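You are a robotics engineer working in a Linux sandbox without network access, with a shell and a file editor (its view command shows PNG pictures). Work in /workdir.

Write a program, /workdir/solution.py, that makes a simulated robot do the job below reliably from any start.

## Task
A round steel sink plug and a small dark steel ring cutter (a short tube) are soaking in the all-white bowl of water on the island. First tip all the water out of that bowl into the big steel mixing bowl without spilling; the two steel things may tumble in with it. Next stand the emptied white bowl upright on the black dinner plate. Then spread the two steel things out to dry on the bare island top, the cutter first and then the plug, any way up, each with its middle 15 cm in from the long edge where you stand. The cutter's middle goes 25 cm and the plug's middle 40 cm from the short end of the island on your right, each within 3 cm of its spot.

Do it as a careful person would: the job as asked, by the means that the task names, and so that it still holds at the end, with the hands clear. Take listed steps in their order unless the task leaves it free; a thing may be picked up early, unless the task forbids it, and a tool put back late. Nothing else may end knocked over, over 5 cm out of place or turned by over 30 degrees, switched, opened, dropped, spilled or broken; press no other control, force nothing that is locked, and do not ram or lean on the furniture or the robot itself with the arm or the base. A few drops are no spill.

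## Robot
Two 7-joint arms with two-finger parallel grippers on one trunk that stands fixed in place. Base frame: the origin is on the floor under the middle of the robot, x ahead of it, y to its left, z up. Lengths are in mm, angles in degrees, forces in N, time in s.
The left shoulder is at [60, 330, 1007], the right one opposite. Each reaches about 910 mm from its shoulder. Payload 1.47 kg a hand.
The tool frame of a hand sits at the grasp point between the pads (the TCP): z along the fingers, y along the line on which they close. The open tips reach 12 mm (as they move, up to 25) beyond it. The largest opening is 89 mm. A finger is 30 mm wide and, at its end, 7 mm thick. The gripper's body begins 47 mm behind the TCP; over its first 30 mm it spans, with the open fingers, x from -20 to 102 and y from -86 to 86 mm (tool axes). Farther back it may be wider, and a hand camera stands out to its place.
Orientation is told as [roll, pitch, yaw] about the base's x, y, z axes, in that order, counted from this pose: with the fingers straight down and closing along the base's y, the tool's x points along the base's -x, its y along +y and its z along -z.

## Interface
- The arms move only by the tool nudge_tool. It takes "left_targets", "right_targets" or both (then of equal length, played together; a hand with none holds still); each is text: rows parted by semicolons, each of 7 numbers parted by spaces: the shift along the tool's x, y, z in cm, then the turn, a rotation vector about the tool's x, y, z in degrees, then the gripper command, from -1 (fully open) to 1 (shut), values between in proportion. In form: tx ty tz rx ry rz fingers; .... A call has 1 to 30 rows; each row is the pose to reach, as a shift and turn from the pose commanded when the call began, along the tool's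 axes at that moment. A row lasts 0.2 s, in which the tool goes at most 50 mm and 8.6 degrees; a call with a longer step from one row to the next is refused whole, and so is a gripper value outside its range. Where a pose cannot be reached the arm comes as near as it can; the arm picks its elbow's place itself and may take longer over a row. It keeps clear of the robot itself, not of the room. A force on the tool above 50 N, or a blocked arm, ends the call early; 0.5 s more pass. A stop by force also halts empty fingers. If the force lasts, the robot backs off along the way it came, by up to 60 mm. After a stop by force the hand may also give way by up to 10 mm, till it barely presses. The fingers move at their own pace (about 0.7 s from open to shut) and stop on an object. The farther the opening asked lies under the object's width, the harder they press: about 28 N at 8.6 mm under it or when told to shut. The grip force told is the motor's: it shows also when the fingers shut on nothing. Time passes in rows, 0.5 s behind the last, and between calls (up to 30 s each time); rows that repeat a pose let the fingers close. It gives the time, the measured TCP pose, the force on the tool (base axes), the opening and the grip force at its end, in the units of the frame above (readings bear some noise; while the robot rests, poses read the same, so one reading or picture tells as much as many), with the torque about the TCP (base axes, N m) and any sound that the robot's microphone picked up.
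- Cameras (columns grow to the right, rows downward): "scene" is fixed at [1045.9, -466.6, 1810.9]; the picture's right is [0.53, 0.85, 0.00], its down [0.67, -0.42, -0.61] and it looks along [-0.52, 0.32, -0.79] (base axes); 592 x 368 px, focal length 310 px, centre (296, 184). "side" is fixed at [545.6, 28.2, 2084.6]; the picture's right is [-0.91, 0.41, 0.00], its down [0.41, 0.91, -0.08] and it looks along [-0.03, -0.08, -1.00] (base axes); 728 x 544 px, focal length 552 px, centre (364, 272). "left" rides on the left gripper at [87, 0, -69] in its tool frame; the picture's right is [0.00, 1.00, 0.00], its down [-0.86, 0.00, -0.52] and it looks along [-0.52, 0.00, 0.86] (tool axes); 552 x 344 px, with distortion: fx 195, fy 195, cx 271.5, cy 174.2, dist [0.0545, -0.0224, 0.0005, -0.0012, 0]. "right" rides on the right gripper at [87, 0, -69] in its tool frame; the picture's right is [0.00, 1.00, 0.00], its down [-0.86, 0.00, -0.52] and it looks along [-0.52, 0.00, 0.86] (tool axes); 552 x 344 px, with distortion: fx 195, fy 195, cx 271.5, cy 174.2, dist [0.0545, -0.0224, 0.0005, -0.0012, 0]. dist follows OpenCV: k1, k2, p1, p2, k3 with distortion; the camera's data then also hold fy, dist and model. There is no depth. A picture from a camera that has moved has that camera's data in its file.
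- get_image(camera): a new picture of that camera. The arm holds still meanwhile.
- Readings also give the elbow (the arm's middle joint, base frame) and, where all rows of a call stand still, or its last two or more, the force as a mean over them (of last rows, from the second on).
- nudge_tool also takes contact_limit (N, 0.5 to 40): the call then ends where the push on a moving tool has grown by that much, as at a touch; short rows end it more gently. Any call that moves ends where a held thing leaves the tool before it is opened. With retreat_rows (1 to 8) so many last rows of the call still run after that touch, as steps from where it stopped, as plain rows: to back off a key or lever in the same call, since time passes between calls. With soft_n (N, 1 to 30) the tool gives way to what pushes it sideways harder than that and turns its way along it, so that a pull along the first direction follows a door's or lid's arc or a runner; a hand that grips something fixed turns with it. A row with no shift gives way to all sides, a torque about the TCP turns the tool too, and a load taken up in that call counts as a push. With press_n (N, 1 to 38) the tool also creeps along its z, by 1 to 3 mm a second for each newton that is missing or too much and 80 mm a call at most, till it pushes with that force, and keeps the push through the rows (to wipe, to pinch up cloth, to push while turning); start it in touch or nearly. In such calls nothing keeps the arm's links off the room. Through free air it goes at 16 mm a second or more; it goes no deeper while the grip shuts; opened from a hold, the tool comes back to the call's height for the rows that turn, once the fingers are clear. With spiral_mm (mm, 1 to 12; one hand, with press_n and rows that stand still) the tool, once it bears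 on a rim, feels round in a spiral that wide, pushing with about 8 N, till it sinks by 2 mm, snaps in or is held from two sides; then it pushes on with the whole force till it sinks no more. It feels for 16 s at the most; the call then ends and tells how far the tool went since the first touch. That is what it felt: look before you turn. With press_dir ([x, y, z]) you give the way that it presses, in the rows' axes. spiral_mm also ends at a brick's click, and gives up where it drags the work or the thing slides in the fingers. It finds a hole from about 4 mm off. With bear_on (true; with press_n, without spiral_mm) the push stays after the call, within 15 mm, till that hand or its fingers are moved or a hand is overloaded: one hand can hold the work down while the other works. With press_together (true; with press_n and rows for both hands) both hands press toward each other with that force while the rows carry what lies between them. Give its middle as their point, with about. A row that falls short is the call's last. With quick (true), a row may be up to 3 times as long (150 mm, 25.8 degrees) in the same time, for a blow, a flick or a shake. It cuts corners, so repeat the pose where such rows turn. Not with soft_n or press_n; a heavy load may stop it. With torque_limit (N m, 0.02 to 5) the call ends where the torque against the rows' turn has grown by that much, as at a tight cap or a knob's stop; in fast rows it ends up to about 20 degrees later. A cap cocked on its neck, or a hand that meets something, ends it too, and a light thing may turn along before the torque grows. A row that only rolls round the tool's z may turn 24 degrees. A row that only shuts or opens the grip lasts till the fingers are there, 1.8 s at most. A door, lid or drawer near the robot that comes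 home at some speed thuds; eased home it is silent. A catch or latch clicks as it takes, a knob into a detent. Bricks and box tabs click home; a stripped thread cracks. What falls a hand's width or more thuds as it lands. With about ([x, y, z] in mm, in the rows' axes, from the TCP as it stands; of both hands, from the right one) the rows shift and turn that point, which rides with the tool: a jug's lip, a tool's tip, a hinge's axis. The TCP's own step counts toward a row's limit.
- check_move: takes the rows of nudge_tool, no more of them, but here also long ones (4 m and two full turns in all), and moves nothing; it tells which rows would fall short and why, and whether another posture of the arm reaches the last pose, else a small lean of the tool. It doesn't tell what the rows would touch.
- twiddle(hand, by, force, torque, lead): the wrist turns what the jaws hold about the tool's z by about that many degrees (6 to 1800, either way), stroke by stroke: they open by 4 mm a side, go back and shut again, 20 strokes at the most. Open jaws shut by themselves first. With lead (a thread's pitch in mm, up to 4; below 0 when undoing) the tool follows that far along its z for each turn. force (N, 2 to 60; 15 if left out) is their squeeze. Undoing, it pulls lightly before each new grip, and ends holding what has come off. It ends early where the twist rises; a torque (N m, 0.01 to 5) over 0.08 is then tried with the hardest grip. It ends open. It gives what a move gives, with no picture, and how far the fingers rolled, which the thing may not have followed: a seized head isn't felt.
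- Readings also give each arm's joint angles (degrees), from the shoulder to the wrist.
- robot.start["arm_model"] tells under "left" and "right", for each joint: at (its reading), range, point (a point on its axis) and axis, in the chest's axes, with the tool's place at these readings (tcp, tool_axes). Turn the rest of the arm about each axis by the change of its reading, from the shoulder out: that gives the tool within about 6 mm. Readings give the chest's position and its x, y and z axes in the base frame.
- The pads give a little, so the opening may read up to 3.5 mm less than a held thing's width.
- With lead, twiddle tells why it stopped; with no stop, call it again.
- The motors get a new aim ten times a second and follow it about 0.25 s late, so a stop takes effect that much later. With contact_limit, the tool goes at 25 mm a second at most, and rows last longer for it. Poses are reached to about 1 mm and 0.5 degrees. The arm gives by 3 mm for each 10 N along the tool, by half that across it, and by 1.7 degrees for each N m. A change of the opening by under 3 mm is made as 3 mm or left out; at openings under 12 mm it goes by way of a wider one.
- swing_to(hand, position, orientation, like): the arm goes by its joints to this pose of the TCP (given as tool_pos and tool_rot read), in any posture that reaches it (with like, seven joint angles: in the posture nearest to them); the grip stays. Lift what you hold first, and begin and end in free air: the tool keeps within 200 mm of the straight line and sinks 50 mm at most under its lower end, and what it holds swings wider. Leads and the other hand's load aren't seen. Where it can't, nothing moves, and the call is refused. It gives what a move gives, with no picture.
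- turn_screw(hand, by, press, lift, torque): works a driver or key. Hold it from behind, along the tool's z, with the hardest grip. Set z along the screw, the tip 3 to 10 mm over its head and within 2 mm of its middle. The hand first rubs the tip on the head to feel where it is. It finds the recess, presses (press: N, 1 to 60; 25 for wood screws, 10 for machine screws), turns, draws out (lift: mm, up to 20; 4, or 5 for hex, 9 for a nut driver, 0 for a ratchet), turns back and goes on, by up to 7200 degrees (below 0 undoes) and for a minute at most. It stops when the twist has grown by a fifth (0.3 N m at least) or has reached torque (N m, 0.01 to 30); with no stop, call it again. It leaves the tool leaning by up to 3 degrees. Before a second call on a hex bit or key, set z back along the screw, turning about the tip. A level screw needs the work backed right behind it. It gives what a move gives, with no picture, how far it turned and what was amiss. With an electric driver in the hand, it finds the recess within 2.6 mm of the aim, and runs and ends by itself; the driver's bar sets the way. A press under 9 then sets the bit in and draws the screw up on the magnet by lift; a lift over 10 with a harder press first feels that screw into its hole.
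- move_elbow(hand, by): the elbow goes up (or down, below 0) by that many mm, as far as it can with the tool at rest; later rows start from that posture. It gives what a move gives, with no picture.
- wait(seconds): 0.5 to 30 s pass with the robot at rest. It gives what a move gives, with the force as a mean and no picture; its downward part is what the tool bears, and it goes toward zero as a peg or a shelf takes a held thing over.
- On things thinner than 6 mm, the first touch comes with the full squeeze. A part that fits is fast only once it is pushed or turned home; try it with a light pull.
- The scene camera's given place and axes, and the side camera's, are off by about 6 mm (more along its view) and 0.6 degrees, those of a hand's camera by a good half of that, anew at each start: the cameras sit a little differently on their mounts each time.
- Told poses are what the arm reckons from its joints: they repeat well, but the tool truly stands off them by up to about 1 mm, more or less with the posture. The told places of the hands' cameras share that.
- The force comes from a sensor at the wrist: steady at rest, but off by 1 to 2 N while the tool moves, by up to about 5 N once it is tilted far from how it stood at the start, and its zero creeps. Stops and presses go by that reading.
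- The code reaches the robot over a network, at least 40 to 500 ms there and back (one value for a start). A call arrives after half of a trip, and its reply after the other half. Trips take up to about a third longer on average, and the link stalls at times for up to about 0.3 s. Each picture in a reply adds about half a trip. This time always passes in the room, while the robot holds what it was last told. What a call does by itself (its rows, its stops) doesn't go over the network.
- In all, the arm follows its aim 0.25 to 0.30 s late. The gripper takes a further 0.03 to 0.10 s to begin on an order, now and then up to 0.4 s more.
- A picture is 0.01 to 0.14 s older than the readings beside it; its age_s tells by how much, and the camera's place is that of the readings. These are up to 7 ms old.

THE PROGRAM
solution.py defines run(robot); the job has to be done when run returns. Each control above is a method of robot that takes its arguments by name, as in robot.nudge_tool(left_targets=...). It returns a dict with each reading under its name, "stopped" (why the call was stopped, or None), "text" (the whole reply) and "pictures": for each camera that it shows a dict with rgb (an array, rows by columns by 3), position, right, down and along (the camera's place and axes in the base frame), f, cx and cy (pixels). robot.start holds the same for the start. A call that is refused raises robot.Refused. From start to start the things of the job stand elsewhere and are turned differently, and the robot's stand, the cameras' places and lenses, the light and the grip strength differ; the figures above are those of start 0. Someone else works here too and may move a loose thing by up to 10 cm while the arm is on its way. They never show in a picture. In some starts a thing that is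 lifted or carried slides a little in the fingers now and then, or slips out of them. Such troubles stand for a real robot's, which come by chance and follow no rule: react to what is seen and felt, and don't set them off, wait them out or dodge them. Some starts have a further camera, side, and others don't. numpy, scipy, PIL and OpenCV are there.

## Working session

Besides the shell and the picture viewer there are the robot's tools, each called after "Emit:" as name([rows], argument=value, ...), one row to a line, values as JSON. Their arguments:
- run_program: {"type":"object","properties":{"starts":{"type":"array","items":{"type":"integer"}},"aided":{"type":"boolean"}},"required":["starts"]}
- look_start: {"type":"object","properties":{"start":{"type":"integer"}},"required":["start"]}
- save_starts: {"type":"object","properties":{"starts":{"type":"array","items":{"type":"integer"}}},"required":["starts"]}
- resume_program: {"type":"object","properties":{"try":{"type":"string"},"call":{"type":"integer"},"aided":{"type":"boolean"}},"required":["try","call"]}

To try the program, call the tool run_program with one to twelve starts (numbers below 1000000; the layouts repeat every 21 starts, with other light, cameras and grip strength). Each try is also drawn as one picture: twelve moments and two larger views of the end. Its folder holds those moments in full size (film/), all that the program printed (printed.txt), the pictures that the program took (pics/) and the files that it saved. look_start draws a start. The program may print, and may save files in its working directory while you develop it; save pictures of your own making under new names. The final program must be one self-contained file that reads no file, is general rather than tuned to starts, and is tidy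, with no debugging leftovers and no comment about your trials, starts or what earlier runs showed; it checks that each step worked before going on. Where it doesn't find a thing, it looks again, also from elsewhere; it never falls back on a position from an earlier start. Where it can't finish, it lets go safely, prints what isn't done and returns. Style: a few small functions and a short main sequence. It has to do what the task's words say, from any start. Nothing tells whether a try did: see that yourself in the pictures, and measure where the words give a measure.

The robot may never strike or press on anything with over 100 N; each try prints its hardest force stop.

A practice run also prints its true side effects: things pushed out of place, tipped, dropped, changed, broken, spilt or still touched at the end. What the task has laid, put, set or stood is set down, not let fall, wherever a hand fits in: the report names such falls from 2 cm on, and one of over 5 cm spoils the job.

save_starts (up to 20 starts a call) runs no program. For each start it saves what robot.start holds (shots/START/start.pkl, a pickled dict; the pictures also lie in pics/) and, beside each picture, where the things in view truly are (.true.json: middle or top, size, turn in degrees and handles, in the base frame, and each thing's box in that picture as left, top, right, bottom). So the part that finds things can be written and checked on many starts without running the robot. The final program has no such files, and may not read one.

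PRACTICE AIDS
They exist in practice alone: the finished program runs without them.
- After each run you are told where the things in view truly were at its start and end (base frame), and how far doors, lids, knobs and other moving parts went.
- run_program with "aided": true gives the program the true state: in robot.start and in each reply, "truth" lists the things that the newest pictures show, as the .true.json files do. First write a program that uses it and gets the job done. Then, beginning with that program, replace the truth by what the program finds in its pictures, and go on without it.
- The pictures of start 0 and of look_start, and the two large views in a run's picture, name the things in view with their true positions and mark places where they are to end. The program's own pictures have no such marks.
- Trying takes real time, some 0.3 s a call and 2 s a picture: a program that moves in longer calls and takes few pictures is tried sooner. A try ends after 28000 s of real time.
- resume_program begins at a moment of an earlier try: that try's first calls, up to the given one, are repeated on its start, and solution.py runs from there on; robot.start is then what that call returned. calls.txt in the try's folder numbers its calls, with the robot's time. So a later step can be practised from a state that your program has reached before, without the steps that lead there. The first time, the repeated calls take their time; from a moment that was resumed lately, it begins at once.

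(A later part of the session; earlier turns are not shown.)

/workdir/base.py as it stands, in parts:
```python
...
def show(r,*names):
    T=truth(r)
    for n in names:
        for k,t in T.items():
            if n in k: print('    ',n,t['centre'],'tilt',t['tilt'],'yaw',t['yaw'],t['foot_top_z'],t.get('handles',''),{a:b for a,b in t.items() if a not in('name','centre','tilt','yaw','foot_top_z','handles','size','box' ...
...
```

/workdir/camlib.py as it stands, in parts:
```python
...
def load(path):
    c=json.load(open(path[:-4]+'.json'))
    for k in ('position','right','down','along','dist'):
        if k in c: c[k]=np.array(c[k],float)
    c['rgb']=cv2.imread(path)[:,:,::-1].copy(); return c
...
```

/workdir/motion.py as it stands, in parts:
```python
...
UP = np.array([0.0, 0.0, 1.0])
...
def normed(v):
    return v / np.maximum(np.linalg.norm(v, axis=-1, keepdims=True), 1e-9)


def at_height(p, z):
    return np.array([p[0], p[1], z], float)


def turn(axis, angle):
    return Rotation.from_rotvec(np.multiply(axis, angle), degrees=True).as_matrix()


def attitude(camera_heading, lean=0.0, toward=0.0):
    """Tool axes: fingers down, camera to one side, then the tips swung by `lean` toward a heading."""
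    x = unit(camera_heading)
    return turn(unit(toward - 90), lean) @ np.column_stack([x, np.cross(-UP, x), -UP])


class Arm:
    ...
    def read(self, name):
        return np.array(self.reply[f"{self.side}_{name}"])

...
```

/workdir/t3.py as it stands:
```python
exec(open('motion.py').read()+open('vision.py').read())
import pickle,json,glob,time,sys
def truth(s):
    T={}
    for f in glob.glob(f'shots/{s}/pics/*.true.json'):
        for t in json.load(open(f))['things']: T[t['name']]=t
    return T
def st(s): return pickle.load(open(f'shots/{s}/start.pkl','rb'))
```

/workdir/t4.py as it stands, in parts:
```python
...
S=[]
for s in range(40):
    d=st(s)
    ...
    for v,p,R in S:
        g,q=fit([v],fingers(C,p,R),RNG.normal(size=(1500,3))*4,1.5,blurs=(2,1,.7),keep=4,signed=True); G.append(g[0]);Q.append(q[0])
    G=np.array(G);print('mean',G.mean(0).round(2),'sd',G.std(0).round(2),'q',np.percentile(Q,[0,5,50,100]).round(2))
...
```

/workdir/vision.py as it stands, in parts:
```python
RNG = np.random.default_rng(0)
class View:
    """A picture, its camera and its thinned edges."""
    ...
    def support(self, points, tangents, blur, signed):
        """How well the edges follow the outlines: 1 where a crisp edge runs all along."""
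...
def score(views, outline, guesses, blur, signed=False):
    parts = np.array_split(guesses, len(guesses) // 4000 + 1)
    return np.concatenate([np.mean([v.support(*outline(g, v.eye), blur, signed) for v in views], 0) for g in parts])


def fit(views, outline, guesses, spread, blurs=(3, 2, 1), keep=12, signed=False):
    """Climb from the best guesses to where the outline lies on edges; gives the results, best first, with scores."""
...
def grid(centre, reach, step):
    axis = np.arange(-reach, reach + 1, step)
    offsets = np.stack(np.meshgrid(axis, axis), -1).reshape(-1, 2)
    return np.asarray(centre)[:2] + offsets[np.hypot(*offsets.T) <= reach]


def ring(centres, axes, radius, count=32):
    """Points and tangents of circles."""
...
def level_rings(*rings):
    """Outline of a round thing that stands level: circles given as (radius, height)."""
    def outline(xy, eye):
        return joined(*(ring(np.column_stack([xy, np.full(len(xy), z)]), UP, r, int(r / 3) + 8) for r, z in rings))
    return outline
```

```bash
cd /workdir; free -m; cat /sys/fs/cgroup/memory.max; sed -i 's/for s in range(40):/for s in range(int(sys.argv[1]),int(sys.argv[2])):/; s/\[::3\]//; s/G.append(g\[0\]);/v.blurred={.7:v.blurred[.7]}; G.append(g[0]);/' t4.py; time python3 t4.py 0 12;  python3 t4.py 12 24
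```

```text
               total        used        free      shared  buff/cache   available
Mem:            3984         229        3859          13          39        3755
Swap:              0           0           0
mean [-0.14  0.78  2.45] sd [3.04 2.4  2.73] q [0.63 0.65 0.75 0.86]
0.7767454096940144 [[15.0, 52.1, -8.0], [15.0, 51.3, 11.8], [15.0, 44.5, 11.9], [-15.0, 44.5, 12.5], [-15.0, 44.6, -25.0]]
mean [-0.14  0.79  2.45] sd [3.02 2.39 2.75] q [0.67 0.67 0.79 0.89]
0.7839826638489796 [[15.0, 52.1, -8.0], [15.0, 51.3, 11.8], [15.0, 44.5, 11.8], [-15.0, 44.5, 12.6], [-15.0, 44.6, -25.0]]
mean [-0.63  0.13  3.38] sd [2.23 2.46 3.03] q [0.61 0.62 0.75 0.85]
0.7676030561806516 [[15.0, 52.0, -8.0], [15.0, 51.4, 11.7], [15.0, 44.5, 11.8], [-15.0, 44.5, 12.8], [-15.0, 44.6, -25.0]]
mean [-0.67  0.13  3.42] sd [2.19 2.46 3.02] q [0.66 0.7  0.78 0.88]
0.775023653355898 [[15.0, 52.0, -8.0], [15.0, 51.4, 11.7], [15.0, 44.5, 11.8], [-15.0, 44.5, 12.8], [-15.0, 44.6, -25.0]]cat: /sys/fs/cgroup/memory.max: No such file or directory

real	0m4.928s
user	0m4.482s
sys	0m0.638s
```

```bash
cd /workdir; cat >> vision.py <<'E'


def mount_error(picture, p, R):
    """How far a hand's camera sits off its told place (tool axes), from where its open fingers show."""
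    corners = np.array([[15, 52, -11], [15, 51.4, 8.8], [15, 44.5, 8.8], [-15, 44.5, 9.7], [-15, 44.6, -28]])
    points = (corners[:-1] + np.linspace(0.15, 0.85, 6)[:, None, None] * np.diff(corners, axis=0)).reshape(-1, 3)
    tangents = np.tile(normed(np.diff(corners, axis=0)), (6, 1))
    points, tangents = np.vstack([points, points * (1, -1, 1)]), np.vstack([tangents, tangents * (-1, 1, -1)])
    shifts, scores = fit([View(picture)], lambda g, eye: (p + (points - g[:, None]) @ R.T, tangents @ R.T),
                         RNG.normal(size=(2000, 3)) * 4, 1.5, (2, 1, 0.7), signed=True)
    return shifts[0] if scores[0] > 0.4 else np.zeros(3)
E
cat >> t3.py <<'E'
def pose(last,h='left'): return np.array(last[h+'_tool_pos']),Rotation.from_euler('xyz',last[h+'_tool_rot'],degrees=True).as_matrix()@attitude(180)
def rundata(r):
    D={d['tag']:d for d in pickle.load(open(f'runs/{r}/data.pkl','rb'))}
    e=mount_error(D['start']['pic'],*pose(D['start']['last']))
    return D,(lambda tag:View(D[tag]['pic'],pose(D[tag]['last'])[1]@e)),(lambda tag:{t['name']:t for t in D[tag]['truth'] if np.array(t.get('centre',[0]))[0]<900}),e
RUNS=['007_start0']+['008_start%d'%s for s in (1,2,4,5,8,19,20)]
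E
cat > t5.py <<'E'
exec(open('t3.py').read())
free=lambda g,eye:(lambda P,T:(g[:,None,:3]+P*g[:,None,3:],T))(*ring(np.zeros(3),UP,1.,48))
for r in RUNS:
    D,V,T,e=rundata(r); out=[r,e.round(1)]
    for tags,n,R,z in((['pre'],'cereal bowl',75,967),(['high','low0','low1','low2'],'steel mixing bowl',130,1024),(['high','low0','low1','low2'],'steel mixing bowl',120,1024),(['near','placed'],'dinner plate',135,923)):
        c=np.array(T(tags[0])[n]['centre'])
        g,q=fit([V(t) for t in tags],free,np.r_[c[:2],z,R]+RNG.normal(size=(300,4))*[2,2,2,1.5*(len(tags)>1)],np.array([1,1,1,.7*(len(tags)>1)]),(1.5,1,.7),keep=4)
        out.append('%s q%.2f |'%((g[0]-np.r_[c[:2],0,0]).round(1),q[0]))
    print(*out)
E
time python3 t5.py
```

```text
007_start0 [-1.6 -0.8 -0.5] [ 1.000e-01 -4.000e-01  9.705e+02  7.500e+01] q0.80 | [ 9.0000e-01 -1.0000e+00  1.0263e+03  1.2870e+02] q0.28 | [-2.0000e-01 -3.0000e-01  1.0243e+03  1.2180e+02] q0.28 | [  3.1  -1.3 927.  134.3] q0.34 |
008_start1 [-4.4 -2.3  6.8] [-8.000e-01  2.400e+00  9.694e+02  7.500e+01] q0.70 | [-4.9000e+00  9.0000e-01  1.0247e+03  1.2910e+02] q0.24 | [  -3.8    1.1 1022.2  122.3] q0.27 | [6.000e-01 2.900e+00 9.263e+02 1.330e+02] q0.31 |
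008_start2 [ 0.1  3.6 -1.8] [4.900e+00 7.000e-01 9.682e+02 7.500e+01] q0.70 | [-1.0000e+00  3.0000e-01  1.0263e+03  1.2900e+02] q0.31 | [  -1.2    1.2 1024.3  122.2] q0.35 | [ 4.000e+00 -5.000e-01  9.261e+02  1.357e+02] q0.38 |
008_start4 [-2.6  1.5 -1.3] [-9.000e-01  1.000e+00  9.702e+02  7.500e+01] q0.75 | [  -2.7   -1.8 1023.2  131.4] q0.31 | [  -2.7   -1.6 1022.4  123.1] q0.35 | [ -0.    3.4 925.2 132.5] q0.31 |
008_start5 [-3.7  1.3  2. ] [ 2.000e-01 -1.900e+00  9.694e+02  7.500e+01] q0.79 | [ 1.800e+00 -2.000e-01  1.025e+03  1.292e+02] q0.28 | [ 1.0000e+00 -2.0000e-01  1.0226e+03  1.2290e+02] q0.28 | [ 9.000e-01 -2.300e+00  9.252e+02  1.350e+02] q0.28 |
008_start8 [-8.1  2.5  1.4] [  1.1   2.8 970.3  75. ] q0.77 | [-2.7000e+00 -5.0000e-01  1.0258e+03  1.2950e+02] q0.21 | [-9.000e-01 -2.000e-01  1.024e+03  1.222e+02] q0.21 | [2.000e-01 2.000e+00 9.280e+02 1.333e+02] q0.32 |
008_start19 [-2.8 -1.8  3.8] [-2.000e-01  9.000e-01  9.698e+02  7.500e+01] q0.78 | [-1.5000e+00  1.0000e-01  1.0228e+03  1.3150e+02] q0.28 | [-1.8000e+00  6.0000e-01  1.0226e+03  1.2220e+02] q0.29 | [ -1.8   2.5 927.2 130.7] q0.31 |
008_start20 [-0.6 -1.1  0.8] [-8.000e-01 -4.000e-01  9.697e+02  7.500e+01] q0.75 | [-9.0000e-01 -2.4000e+00  1.0238e+03  1.3090e+02] q0.30 | [-3.0000e-01 -1.4000e+00  1.0222e+03  1.2300e+02] q0.36 | [ -2.5  -1.4 928.7 132.1] q0.35 |
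real	0m7.184s
user	0m6.881s
sys	0m0.964s
```

```bash
cd /workdir; echo "np.set_printoptions(suppress=True,linewidth=200)" >> t3.py; cat > t6.py <<'E'
exec(open('t3.py').read())
from scipy.optimize import minimize
corners = np.array([[15, 52, -11], [15, 51.4, 8.8], [15, 44.5, 8.8], [-15, 44.5, 9.7], [-15, 44.6, -28]])
for r in RUNS:
    D,V,T,e=rundata(r); items=[]
    for tags,n,R,z in((['pre'],'cereal bowl',75.5,967),(['placed'],'cereal bowl',75.5,973),(['over','back','high','low0','low1','low2'],'steel mixing bowl',122.3,1023.3),(['near','placed'],'dinner plate',134,925)):
        for t in tags:
            if n in T(t): items.append((View(D[t]['pic']),pose(D[t]['last']),ring(at_height(T(t)[n]['centre'],z),UP,R,90)))
    def f(g,blur):
        s=0
        for v,(p,R),(P,Tn) in items:
            eye=R.T@(v.eye-p); Q=Rotation.from_rotvec(g[:,3:]*.15,degrees=True).as_matrix()
            L=np.einsum('nmi,nij->nmj',((P-p)@R-eye)-g[:,None,:3],Q)+eye
            s=s+v.support(p+L@R.T,Tn,blur,False)
        return s/len(items)
    g=np.r_[e,0,0,0]
    for blur in(2,1.5,1,.7):
        for k in range(10):
            G=g+RNG.normal(size=(200,6))*blur*.7*.85**k; s=f(G,blur); g=G[np.argsort(-s)[:12]].mean(0)
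    eye=np.array([87,0,-69.]); Q=turn(g[3:],.15); tip=np.array([0,0,10.]); far=np.array([0,0,100.])
    eq=lambda x:(x-eye)-Q.T@(x-eye-g[:3])
    print(r,'fingers',e.round(1),'full',g[:3].round(1),(g[3:]*.15).round(2),'equiv tip',eq(tip).round(1),'far',eq(far).round(1),f(g[None],.7).round(2),f(np.r_[e,0,0,0][None],.7).round(2))
E
time python3 t6.py
```

```text
007_start0 fingers [-1.6 -0.8 -0.5] full [-2.  -2.9  0.3] [-0.74 -0.21  0.55] equiv tip [-2.3 -2.7 -0.1] far [-2.6 -1.6 -0.1] [0.29] [0.23]
008_start1 fingers [-4.5 -2.3  6.9] full [-4.3 -2.7  5.6] [-0.23  0.94 -0.24] equiv tip [-3.1 -2.1  6.9] far [-1.7 -1.7  6.9] [0.36] [0.14]
008_start2 fingers [ 0.   3.6 -1.8] full [ 0.9  4.7 -0.6] [-0.41  0.02  0.53] equiv tip [ 0.9  4.4 -0.5] far [ 1.   5.1 -0.5] [0.39] [0.22]
008_start4 fingers [-2.7  1.6 -1.4] full [-1.5 -0.3 -0.8] [-0.4   0.38 -0.01] equiv tip [-1.   0.3 -0.2] far [-0.4  0.9 -0.2] [0.27] [0.18]
008_start5 fingers [-3.6  1.3  2. ] full [-3.6 -1.6  2.3] [-0.61  0.06 -0.08] equiv tip [-3.6 -0.7  2.4] far [-3.5  0.3  2.4] [0.25] [0.21]
008_start8 fingers [-8.1  2.5  1.4] full [-5.9  6.1  3.5] [ 0.06 -0.04  1.31] equiv tip [-5.8  4.2  3.4] far [-5.9  4.1  3.4] [0.26] [0.14]
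008_start19 fingers [-2.8 -1.8  3.7] full [-2.  -3.9  4. ] [-0.85  0.19  0.14] equiv tip [-1.8 -3.   4.2] far [-1.5 -1.7  4.2] [0.31] [0.19]
008_start20 fingers [-0.6 -1.1  0.8] full [-0.7 -4.2  1. ] [-0.33  0.09 -0.23] equiv tip [-0.5 -3.4  1.1] far [-0.4 -2.9  1.1] [0.25] [0.19]
real	0m17.192s
user	0m15.964s
sys	0m1.813s
```

```bash
cd /workdir; sed -i 's/corners = np.array(\[\[15, 52, -11\].*/corners = np.array([[15.8, 52, -10.5], [15.8, 51.4, 9.3], [15.8, 44.5, 9.3], [-14.2, 44.5, 10.2], [-14.2, 44.6, -27.5]])/' vision.py; cat > t7.py <<'E'
exec(open('t3.py').read())
def peaks(g,q,d=40):
    out=[]
    for a,b in zip(g,q):
        if all(np.linalg.norm(a[:2]-o[0][:2])>d for o in out): out.append((a,b))
    return out
SH={'cereal bowl':(level_rings((75.5,967)),True),'steel mixing bowl':(level_rings((127,1024)),False),'dinner plate':(level_rings((134,925),(82,910)),False),'inv':(level_rings((128,903),(55,1025)),False)}
for s in range(int(sys.argv[1]),int(sys.argv[2])):
    d=st(s);T=truth(s); t0=time.time()
    V=[View(d['pictures'][h],pose(d,h)[1]@mount_error(d['pictures'][h],*pose(d,h))) for h in('left','right')]+[View(d['pictures']['scene'])]
    out=[]
    for n,(o,sg) in SH.items():
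        G=grid([500,200],650,8); q=score(V,o,G,2.5,sg); i=np.argsort(-q)[:1500]; P=peaks(G[i],q[i])[:6]
        c=np.array(T[n if n!='inv' else 'steel mixing bowl']['centre'][:2])
        out.append('%s '%n[:3]+' '.join('%d:%.2f'%(np.linalg.norm(a-c),b) for a,b in P[:3]))
    print(s,' | '.join(out),round(time.time()-t0,1))
E
time python3 t7.py 0 21
```

```text
0 cer 445:0.21 229:0.16 515:0.13 | ste 3:0.68 567:0.40 374:0.31 | din 13:0.66 28:0.44 46:0.42 | inv 537:0.48 533:0.41 492:0.39 2.8
1 cer 445:0.20 259:0.17 680:0.13 | ste 2:0.65 488:0.40 321:0.31 | din 12:0.68 40:0.38 29:0.36 | inv 483:0.46 464:0.39 460:0.38 2.6
2 cer 432:0.22 415:0.16 379:0.16 | ste 5:0.77 406:0.39 496:0.36 | din 9:0.74 31:0.48 46:0.42 | inv 588:0.50 581:0.46 547:0.41 2.5
3 cer 429:0.15 195:0.12 289:0.12 | ste 3:0.66 573:0.33 266:0.30 | din 11:0.63 31:0.38 46:0.35 | inv 543:0.41 507:0.36 538:0.36 2.6
4 cer 235:0.17 225:0.16 440:0.14 | ste 2:0.61 574:0.36 38:0.27 | din 8:0.63 44:0.37 220:0.34 | inv 542:0.39 501:0.35 507:0.31 2.7
5 cer 154:0.24 237:0.18 190:0.16 | ste 5:0.45 606:0.30 649:0.30 | din 5:0.73 51:0.41 48:0.37 | inv 561:0.46 541:0.38 524:0.36 2.6
6 cer 448:0.23 230:0.21 48:0.19 | ste 6:0.78 431:0.35 331:0.34 | din 6:0.82 44:0.44 35:0.43 | inv 548:0.47 530:0.46 499:0.39 2.6
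7 cer 321:0.18 432:0.17 146:0.12 | ste 9:0.55 542:0.34 417:0.31 | din 10:0.66 33:0.32 42:0.31 | inv 557:0.41 537:0.35 361:0.29 2.5
8 cer 428:0.17 151:0.16 225:0.16 | ste 5:0.64 663:0.36 256:0.33 | din 4:0.81 41:0.42 41:0.42 | inv 619:0.52 644:0.48 584:0.39 2.5
9 cer 31:0.18 436:0.18 184:0.18 | ste 3:0.72 584:0.36 45:0.34 | din 2:0.77 42:0.44 38:0.42 | inv 557:0.53 527:0.44 587:0.43 2.5
10 cer 421:0.21 790:0.16 214:0.16 | ste 3:0.64 46:0.38 244:0.33 | din 10:0.77 36:0.47 50:0.43 | inv 525:0.51 520:0.46 490:0.43 2.4
11 cer 205:0.22 154:0.20 442:0.18 | ste 622:0.32 635:0.32 310:0.28 | din 8:0.73 48:0.40 34:0.38 | inv 7:0.56 702:0.44 736:0.37 2.5
12 cer 237:0.25 188:0.17 24:0.15 | ste 13:0.51 621:0.33 538:0.29 | din 4:0.83 44:0.45 40:0.45 | inv 590:0.53 633:0.47 622:0.40 2.4
13 cer 429:0.15 194:0.15 807:0.11 | ste 3:0.59 629:0.31 533:0.27 | din 2:0.61 39:0.37 42:0.32 | inv 546:0.38 570:0.35 517:0.32 2.5
14 cer 430:0.19 314:0.17 158:0.11 | ste 8:0.62 437:0.37 564:0.36 | din 4:0.66 48:0.36 39:0.35 | inv 523:0.43 536:0.34 550:0.33 2.5
15 cer 217:0.16 743:0.16 164:0.15 | ste 7:0.57 639:0.37 546:0.36 | din 14:0.64 28:0.40 49:0.38 | inv 620:0.44 587:0.40 634:0.34 2.4
16 cer 432:0.17 161:0.15 152:0.12 | ste 1:0.62 575:0.26 448:0.25 | din 7:0.65 36:0.36 38:0.34 | inv 497:0.40 483:0.35 532:0.33 2.4
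17 cer 431:0.16 282:0.14 531:0.13 | ste 1:0.55 634:0.35 612:0.28 | din 2:0.68 38:0.43 42:0.37 | inv 601:0.49 572:0.37 630:0.37 2.5
18 cer 440:0.14 189:0.12 600:0.10 | ste 9:0.57 251:0.31 415:0.28 | din 15:0.50 26:0.35 186:0.32 | inv 466:0.35 465:0.29 420:0.27 2.4
19 cer 435:0.20 293:0.12 231:0.11 | ste 7:0.68 487:0.29 251:0.29 | din 2:0.67 48:0.37 42:0.34 | inv 475:0.43 501:0.33 430:0.32 2.4
20 cer 301:0.22 430:0.18 139:0.14 | ste 10:0.63 526:0.33 306:0.30 | din 10:0.70 43:0.38 31:0.36 | inv 625:0.41 599:0.40 441:0.35 2.4
real	0m53.085s
user	0m55.449s
sys	0m0.669s
```

```bash
cd /workdir && ls && cat motion.py
```

```text
base.py
camlib.py
dev.py
e1.py
e2.py
kin.py
lst.py
motion.py
pics
pics.py
runs
sheet.py
shots
solution.py
start0
t1.py
t2.py
t3.py
t4.py
t5.py
t6.py
t7.py
v
vision.py
import numpy as np
import cv2
from scipy import ndimage
from scipy.spatial.transform import Rotation

UP = np.array([0.0, 0.0, 1.0])
TOP = 900.0
OPEN = 89.0


class Trouble(Exception):
    """A step did not work."""


def unit(heading):
    a = np.radians(heading)
    return np.stack([np.cos(a), np.sin(a), np.zeros_like(a)], -1)


def heading(v):
    return np.degrees(np.arctan2(v[1], v[0]))


def wrap(angle):
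    return (angle + 180) % 360 - 180


def normed(v):
    return v / np.maximum(np.linalg.norm(v, axis=-1, keepdims=True), 1e-9)


def at_height(p, z):
    return np.array([p[0], p[1], z], float)


def turn(axis, angle):
    return Rotation.from_rotvec(np.multiply(axis, angle), degrees=True).as_matrix()


def attitude(camera_heading, lean=0.0, toward=0.0):
    """Tool axes: fingers down, camera to one side, then the tips swung by `lean` toward a heading."""
    x = unit(camera_heading)
    return turn(unit(toward - 90), lean) @ np.column_stack([x, np.cross(-UP, x), -UP])


class Arm:
    def __init__(self, robot, side):
        self.robot, self.side, self.reply = robot, side, robot.start
        self.shoulder = np.add(robot.start["chest position"], robot.start["arm_model"][side]["point"][0])
        self.p, self.R = self.measured()
        self.opening = OPEN

    def read(self, name):
        return np.array(self.reply[f"{self.side}_{name}"])

    def measured(self):
        rot = Rotation.from_euler("xyz", self.read("tool_rot"), degrees=True)
        return self.read("tool_pos"), rot.as_matrix() @ attitude(180)

    def bearing(self, p):
        return heading(p - self.shoulder)

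    def split(self, p, R):
        """A pose's lean (rotation vector) and its roll, 0 to 360, from the wrist's dead spot."""
        lean = normed(np.cross(-UP, R[:, 2])) * np.degrees(np.arccos(np.clip(-R[2, 2], -1, 1)))
        return lean, (heading(turn(lean, -1) @ R[:, 0]) - self.bearing(p - 247 * R[:, 2]) + 180) % 360

    def line(self, start, end, step=35.0, swing=7.0):
        """Poses from start to end, eased, with the wrist turning the way that its range allows."""
        (p0, R0), (p1, R1) = start, end
        (lean0, roll0), (lean1, roll1) = self.split(p0, R0), self.split(p1, R1)
        if p0 is self.p:
            joint = self.read("joint angles")[6] + 180
            roll0 = joint + wrap(roll0 - joint)
        yaw0, yaw1 = (heading(turn(lean, -1) @ R[:, 0]) for lean, R in ((lean0, R0), (lean1, R1)))
        yaw = roll1 - roll0 + wrap(yaw1 - yaw0 - roll1 + roll0)
        size = max(np.linalg.norm(p1 - p0) / step, (abs(yaw) + np.linalg.norm(lean1 - lean0)) / swing)
        shares = (1 - np.cos(np.linspace(0, np.pi, int(1.6 * size) + 2)[1:])) / 2
        return [(p0 + (p1 - p0) * s, turn(lean0 + (lean1 - lean0) * s, 1) @ attitude(yaw0 + yaw * s)) for s in shares]

    def rows(self, poses):
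        fingers = np.clip(1 - 2 * self.opening / OPEN, -1, 1)
        rows = [[*self.R.T @ (p - self.p) / 10, *Rotation.from_matrix(self.R.T @ R).as_rotvec(degrees=True), fingers]
                for p, R in poses]
        return {f"{self.side}_targets": "; ".join(" ".join(f"{v:.3f}" for v in row) for row in rows)}

    def reaches(self, *goals):
        poses = [(self.p, self.R)]
        for goal in goals:
            poses += self.line(poses[-1], goal, 300, 60)
        return "short" not in self.robot.check_move(**self.rows(poses[1:][-30:]))["text"]

    def play(self, poses, **options):
        """Run the poses; False where a touch or a block ended them."""
        for i in range(0, len(poses), 30):
            self.reply = self.robot.nudge_tool(**self.rows(poses[i:i + 30]), **options)
            self.p, self.R = poses[i:i + 30][-1]
            if self.reply["stopped"] or np.linalg.norm(self.measured()[0] - self.p) > 8:
                self.p, self.R = self.measured()
                return False
        return True

    def go(self, p, R=None, step=35.0, swing=7.0, **options):
        goal = (np.asarray(p, float), self.R if R is None else R)
        return self.play(self.line((self.p, self.R), goal, step, swing), **options)

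    def travel(self, p, R=None, **options):
        goal = (np.asarray(p, float), self.R if R is None else R)
        if not (self.reaches(goal) and self.go(*goal, **options)):
            raise Trouble(f"the {self.side} hand cannot get to {np.round(p)}")

    def grip(self, opening):
        self.opening = opening
        self.play([(self.p, self.R)])
        return self.read("finger_gap")
```

```bash
cd /workdir && cat vision.py && cat dev.py && cat e2.py && cat t3.py && cat t7.py
```

```text
RNG = np.random.default_rng(0)


class View:
    """A picture, its camera and its thinned edges."""

    def __init__(self, picture, shift=0.0):
        self.cam = picture
        self.eye = picture["position"] + shift
        self.axes = np.column_stack([picture[k] for k in ("right", "down", "along")])
        self.rgb = picture["rgb"].astype(np.float32)
        grey = cv2.GaussianBlur(cv2.resize(np.sqrt(self.rgb.mean(2)), None, fx=2, fy=2, interpolation=cv2.INTER_CUBIC), (0, 0), 1.6)
        gx, gy = cv2.Sobel(grey, cv2.CV_32F, 1, 0), cv2.Sobel(grey, cv2.CV_32F, 0, 1)
        size = np.hypot(gx, gy) + 1e-6
        ridge = cv2.Canny((100 * gx).astype(np.int16), (100 * gy).astype(np.int16), 10, 10, L2gradient=True) > 0
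        c, s = gx / size, gy / size
        weight = ridge * size ** 2 / (size ** 2 + 0.8 ** 2)
        self.edges = np.dstack([c * c - s * s, 2 * c * s, c, s]) * weight[..., None]
        self.blurred = {}

    def project(self, points):
        local = (points - self.eye) @ self.axes
        xy = local[..., :2] / np.maximum(local[..., 2:], 1e-3)
        r2 = np.minimum((xy ** 2).sum(-1, keepdims=True), 2.5)
        k1, k2 = self.cam.get("dist", (0, 0))[:2]
        return xy * (1 + r2 * (k1 + r2 * k2)) * self.cam["f"] + (self.cam["cx"], self.cam["cy"])

    def support(self, points, tangents, blur, signed):
        """How well the edges follow the outlines: 1 where a crisp edge runs all along."""
        if blur not in self.blurred:
            self.blurred[blur] = cv2.GaussianBlur(self.edges, (0, 0), 2 * blur) * 5 * blur
        at = self.project(points)
        c, s = np.moveaxis(normed(self.project(points + tangents) - at), -1, 0)
        e = sample(self.blurred[blur], 2 * at + 0.5)
        along = e[..., 0] * (s * s - c * c) - e[..., 1] * 2 * c * s
        if signed:
            along = np.minimum(along, e[..., 3] * c - e[..., 2] * s)
        return np.clip(along, -0.3, 1).mean(-1)

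    def colours(self, points):
        return sample(self.rgb, self.project(points)[None])[0]


def sample(image, at):
    at = at.astype(np.float32)
    return cv2.remap(image, at[..., 0], at[..., 1], cv2.INTER_LINEAR)


def score(views, outline, guesses, blur, signed=False):
    parts = np.array_split(guesses, len(guesses) // 4000 + 1)
    return np.concatenate([np.mean([v.support(*outline(g, v.eye), blur, signed) for v in views], 0) for g in parts])


def fit(views, outline, guesses, spread, blurs=(3, 2, 1), keep=12, signed=False):
    """Climb from the best guesses to where the outline lies on edges; gives the results, best first, with scores."""
    best = guesses[np.argsort(-score(views, outline, guesses, blurs[0], signed))[:keep]]
    for blur in blurs:
        for shrink in (1, 0.7, 0.5, 0.3):
            steps = RNG.normal(size=(len(best), 40, best.shape[1])) * spread * shrink * blur / blurs[0]
            steps[:, 0] = 0
            trials = best[:, None] + steps
            scores = score(views, outline, trials.reshape(-1, best.shape[1]), blur, signed).reshape(len(best), -1)
            best = trials[np.arange(len(best)), scores.argmax(1)]
    order = np.argsort(-scores.max(1))
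    return best[order], scores.max(1)[order]


def grid(centre, reach, step):
    axis = np.arange(-reach, reach + 1, step)
    offsets = np.stack(np.meshgrid(axis, axis), -1).reshape(-1, 2)
    return np.asarray(centre)[:2] + offsets[np.hypot(*offsets.T) <= reach]


def ring(centres, axes, radius, count=32):
    """Points and tangents of circles."""
    a = normed(np.cross(axes, [0.6, 0.8, 0.001]))[..., None, :]
    b = np.cross(axes[..., None, :], a)
    t = np.linspace(0, 2 * np.pi, count, endpoint=False)[:, None]
    points = centres[..., None, :] + radius * (a * np.cos(t) + b * np.sin(t))
    return points, np.broadcast_to(b * np.cos(t) - a * np.sin(t), points.shape)


def joined(*outlines):
    return tuple(np.concatenate(part, -2) for part in zip(*outlines))


def level_rings(*rings):
    """Outline of a round thing that stands level: circles given as (radius, height)."""
    def outline(xy, eye):
        return joined(*(ring(np.column_stack([xy, np.full(len(xy), z)]), UP, r, int(r / 3) + 8) for r, z in rings))
    return outline


def mount_error(picture, p, R):
    """How far a hand's camera sits off its told place (tool axes), from where its open fingers show."""
    corners = np.array([[15.8, 52, -10.5], [15.8, 51.4, 9.3], [15.8, 44.5, 9.3], [-14.2, 44.5, 10.2], [-14.2, 44.6, -27.5]])
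    points = (corners[:-1] + np.linspace(0.15, 0.85, 6)[:, None, None] * np.diff(corners, axis=0)).reshape(-1, 3)
    tangents = np.tile(normed(np.diff(corners, axis=0)), (6, 1))
    points, tangents = np.vstack([points, points * (1, -1, 1)]), np.vstack([tangents, tangents * (-1, 1, -1)])
    shifts, scores = fit([View(picture)], lambda g, eye: (p + (points - g[:, None]) @ R.T, tangents @ R.T),
                         RNG.normal(size=(2000, 3)) * 4, 1.5, (2, 1, 0.7), signed=True)
    return shifts[0] if scores[0] > 0.4 else np.zeros(3)

import pickle
DATA=[]
def log(*a):
    with open('log.txt','a') as f: print(*a,file=f)
def info(s,tag=''):
    r=s.reply;h=s.side
    e=s.measured()[0]-s.p; a=np.degrees(Rotation.from_matrix(s.measured()[1]@s.R.T).magnitude())
    extra={k:v for k,v in r.items() if not k.startswith(('left_','right_','chest','left j','right j')) and k not in('text','truth','pictures','clock','stopped','arm_model')}
    log(tag,r['clock'],'err',e.round(1),round(a,1),'F',r[h+'_wrist_force'],'T',r[h+'_ft_torque'],'gap',r[h+'_finger_gap'],r[h+'_finger_force'],'q',np.round(r[h+'_joint angles']).astype(int).tolist(),extra or '')
def truth(r): return {t['name']:t for t in r['truth']}
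def snap(L,tag,cam=None):
    cam=cam or L.side
    r=L.robot.get_image(camera=cam); DATA.append(dict(tag=tag,pic=r['pictures'][cam],truth=r.get('truth'),last={k:v for k,v in L.reply.items() if k not in('text','truth','pictures')})); pickle.dump(DATA,open('data.pkl','wb')); return r
def run(robot):
    T=truth(robot.start); L=Arm(robot,'left'); Rr=Arm(robot,'right')
    Rr.reply=robot.swing_to(hand='right',position=[280,-520,1276],orientation=[0,0,50],like=[-40,-20,0,75,0,120,-90]); Rr.p,Rr.R=Rr.measured(); info(Rr,'park'); snap(Rr,'park')
    snap(L,'start')
    b=np.array(T['cereal bowl']['centre']); m=np.array(T['steel mixing bowl']['centre']); pl=np.array(T['dinner plate']['centre'])
    a=L.bearing(b)
    R=attitude(a-90,23,a); p=at_height(b,950)-66.5*unit(a)
    L.opening=32
    L.travel(p-R[:,2]*90,R); r=snap(L,'pre')
    b2=np.array(truth(r)['plug']['centre']); log('moved',b2-b); p[:2]+=(b2-b)[:2]; b=b2; L.go(p-R[:,2]*90)
    L.go(p,step=15,contact_limit=6)
    L.grip(0); info(L,'shut')
    L.go(p+[0,0,30],step=12); info(L,'lift')
    c=at_height(b,968); off=p-c
    u=L.bearing(m)+90; Q=turn(UP,u-a)
    R1=Q@R; off1=Q@off; U=unit(u); ax=unit(u+90)
    top=at_height(m,1110)
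    L.go(L.p+[0,0,110],step=25)
    L.travel(top+off1-U*20,R1,step=30); info(L,'over'); r=snap(L,'over')
    m2=np.array(truth(r)['steel mixing bowl']['centre']); log('moved',m2-m); m=m2; top[:2]=m[:2]; L.go(top+off1-U*20)
    lip0=75*U
    def pose(t,lu,lz):
        Tq=turn(ax,t); lip=np.array([m[0],m[1],lz])+U*lu
        return lip+Tq@(off1-lip0),Tq@R1
    K=np.array([[0,55,1110],[15,65,1030],[30,55,990],[45,40,965],[60,15,952],[75,-10,945],[90,-32,945],[105,-38,947],[120,-45,965]])
    t0=0
    for t1 in (45,70,76,82,88,92,96,100,104,108,112):
        ts=np.linspace(t0,t1,int((t1-t0)/2)+1)[1:]; t0=t1
        assert L.play([pose(t,np.interp(t,K[:,0],K[:,1]),np.interp(t,K[:,0],K[:,2])) for t in ts]); r=L.reply
        T=truth(r); log('t',t1,r['left_wrist_force'],r['left_finger_gap'],[(T[n]['centre'][2],T[n]['tilt']) for n in('dark steel cookie cutter','plug') if n in T])
    info(L,'end')
    L.go(L.p+[0,0,110])
    L.travel(top+off1-U*20,R1,step=30); info(L,'back');snap(L,'back')
    Q=turn(UP,L.bearing(pl)-a); c=at_height(pl,974)-unit(L.bearing(pl))*max(0,np.linalg.norm((pl-L.shoulder)[:2])-835)
    L.travel(c+Q@off+[0,0,100]-unit(L.bearing(pl))*100,Q@R); info(L,'near'); snap(L,'near')
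    L.go(c+Q@off+[0,0,15]); info(L,'above')
    L.go(c+Q@off-[0,0,15],step=4,contact_limit=3); info(L,'down')
    L.grip(32)
    L.go(L.p-L.R[:,2]*80); snap(L,'placed')
    az=L.bearing(m); A=unit(az); B=unit(az+90)
    R=attitude(az,25,az)
    L.go(L.p+[0,0,80]-unit(L.bearing(pl))*100); L.opening=89
    I=truth(robot.start)['concrete island top']; e=unit(I['yaw']); n=unit(I['yaw']+90); g=np.array(I['top'])+e*(1070-330)-n*(414-100)
    L.travel(g+[0,0,300],attitude(L.bearing(g),20,L.bearing(g))); info(L,'corner'); snap(L,'corner')
    L.travel(at_height(m,1100)-A*50,R); snap(L,'high')
    for k,(da,db) in enumerate([(-45,0),(-25,45),(-25,-45)]):
        L.go(at_height(m,1025)+A*da+B*db); info(L,'look'); r=snap(L,'low%d'%k)
    T=truth(r)
    for n in('dark steel cookie cutter','plug'):
        if n in T: d=np.array(T[n]['centre'])-m; print('RES',n[-6:],round(d@U),round(d@ax),T[n]['centre'][2]-900,'tilt',T[n]['tilt'],end=' | ')
    print()
exec(open('motion.py').read()+open('vision.py').read())
import pickle,json,glob,time,sys
def truth(s):
    T={}
    for f in glob.glob(f'shots/{s}/pics/*.true.json'):
        for t in json.load(open(f))['things']: T[t['name']]=t
    return T
def st(s): return pickle.load(open(f'shots/{s}/start.pkl','rb'))
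def pose(last,h='left'): return np.array(last[h+'_tool_pos']),Rotation.from_euler('xyz',last[h+'_tool_rot'],degrees=True).as_matrix()@attitude(180)
def rundata(r):
    D={d['tag']:d for d in pickle.load(open(f'runs/{r}/data.pkl','rb'))}
    e=mount_error(D['start']['pic'],*pose(D['start']['last']))
    return D,(lambda tag:View(D[tag]['pic'],pose(D[tag]['last'])[1]@e)),(lambda tag:{t['name']:t for t in D[tag]['truth'] if np.array(t.get('centre',[0]))[0]<900}),e
RUNS=['007_start0']+['008_start%d'%s for s in (1,2,4,5,8,19,20)]
np.set_printoptions(suppress=True,linewidth=200)
exec(open('t3.py').read())
def peaks(g,q,d=40):
    out=[]
    for a,b in zip(g,q):
        if all(np.linalg.norm(a[:2]-o[0][:2])>d for o in out): out.append((a,b))
    return out
SH={'cereal bowl':(level_rings((75.5,967)),True),'steel mixing bowl':(level_rings((127,1024)),False),'dinner plate':(level_rings((134,925),(82,910)),False),'inv':(level_rings((128,903),(55,1025)),False)}
for s in range(int(sys.argv[1]),int(sys.argv[2])):
    d=st(s);T=truth(s); t0=time.time()
    V=[View(d['pictures'][h],pose(d,h)[1]@mount_error(d['pictures'][h],*pose(d,h))) for h in('left','right')]+[View(d['pictures']['scene'])]
    out=[]
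    for n,(o,sg) in SH.items():
        G=grid([500,200],650,8); q=score(V,o,G,2.5,sg); i=np.argsort(-q)[:1500]; P=peaks(G[i],q[i])[:6]
        c=np.array(T[n if n!='inv' else 'steel mixing bowl']['centre'][:2])
        out.append('%s '%n[:3]+' '.join('%d:%.2f'%(np.linalg.norm(a-c),b) for a,b in P[:3]))
    print(s,' | '.join(out),round(time.time()-t0,1))
```

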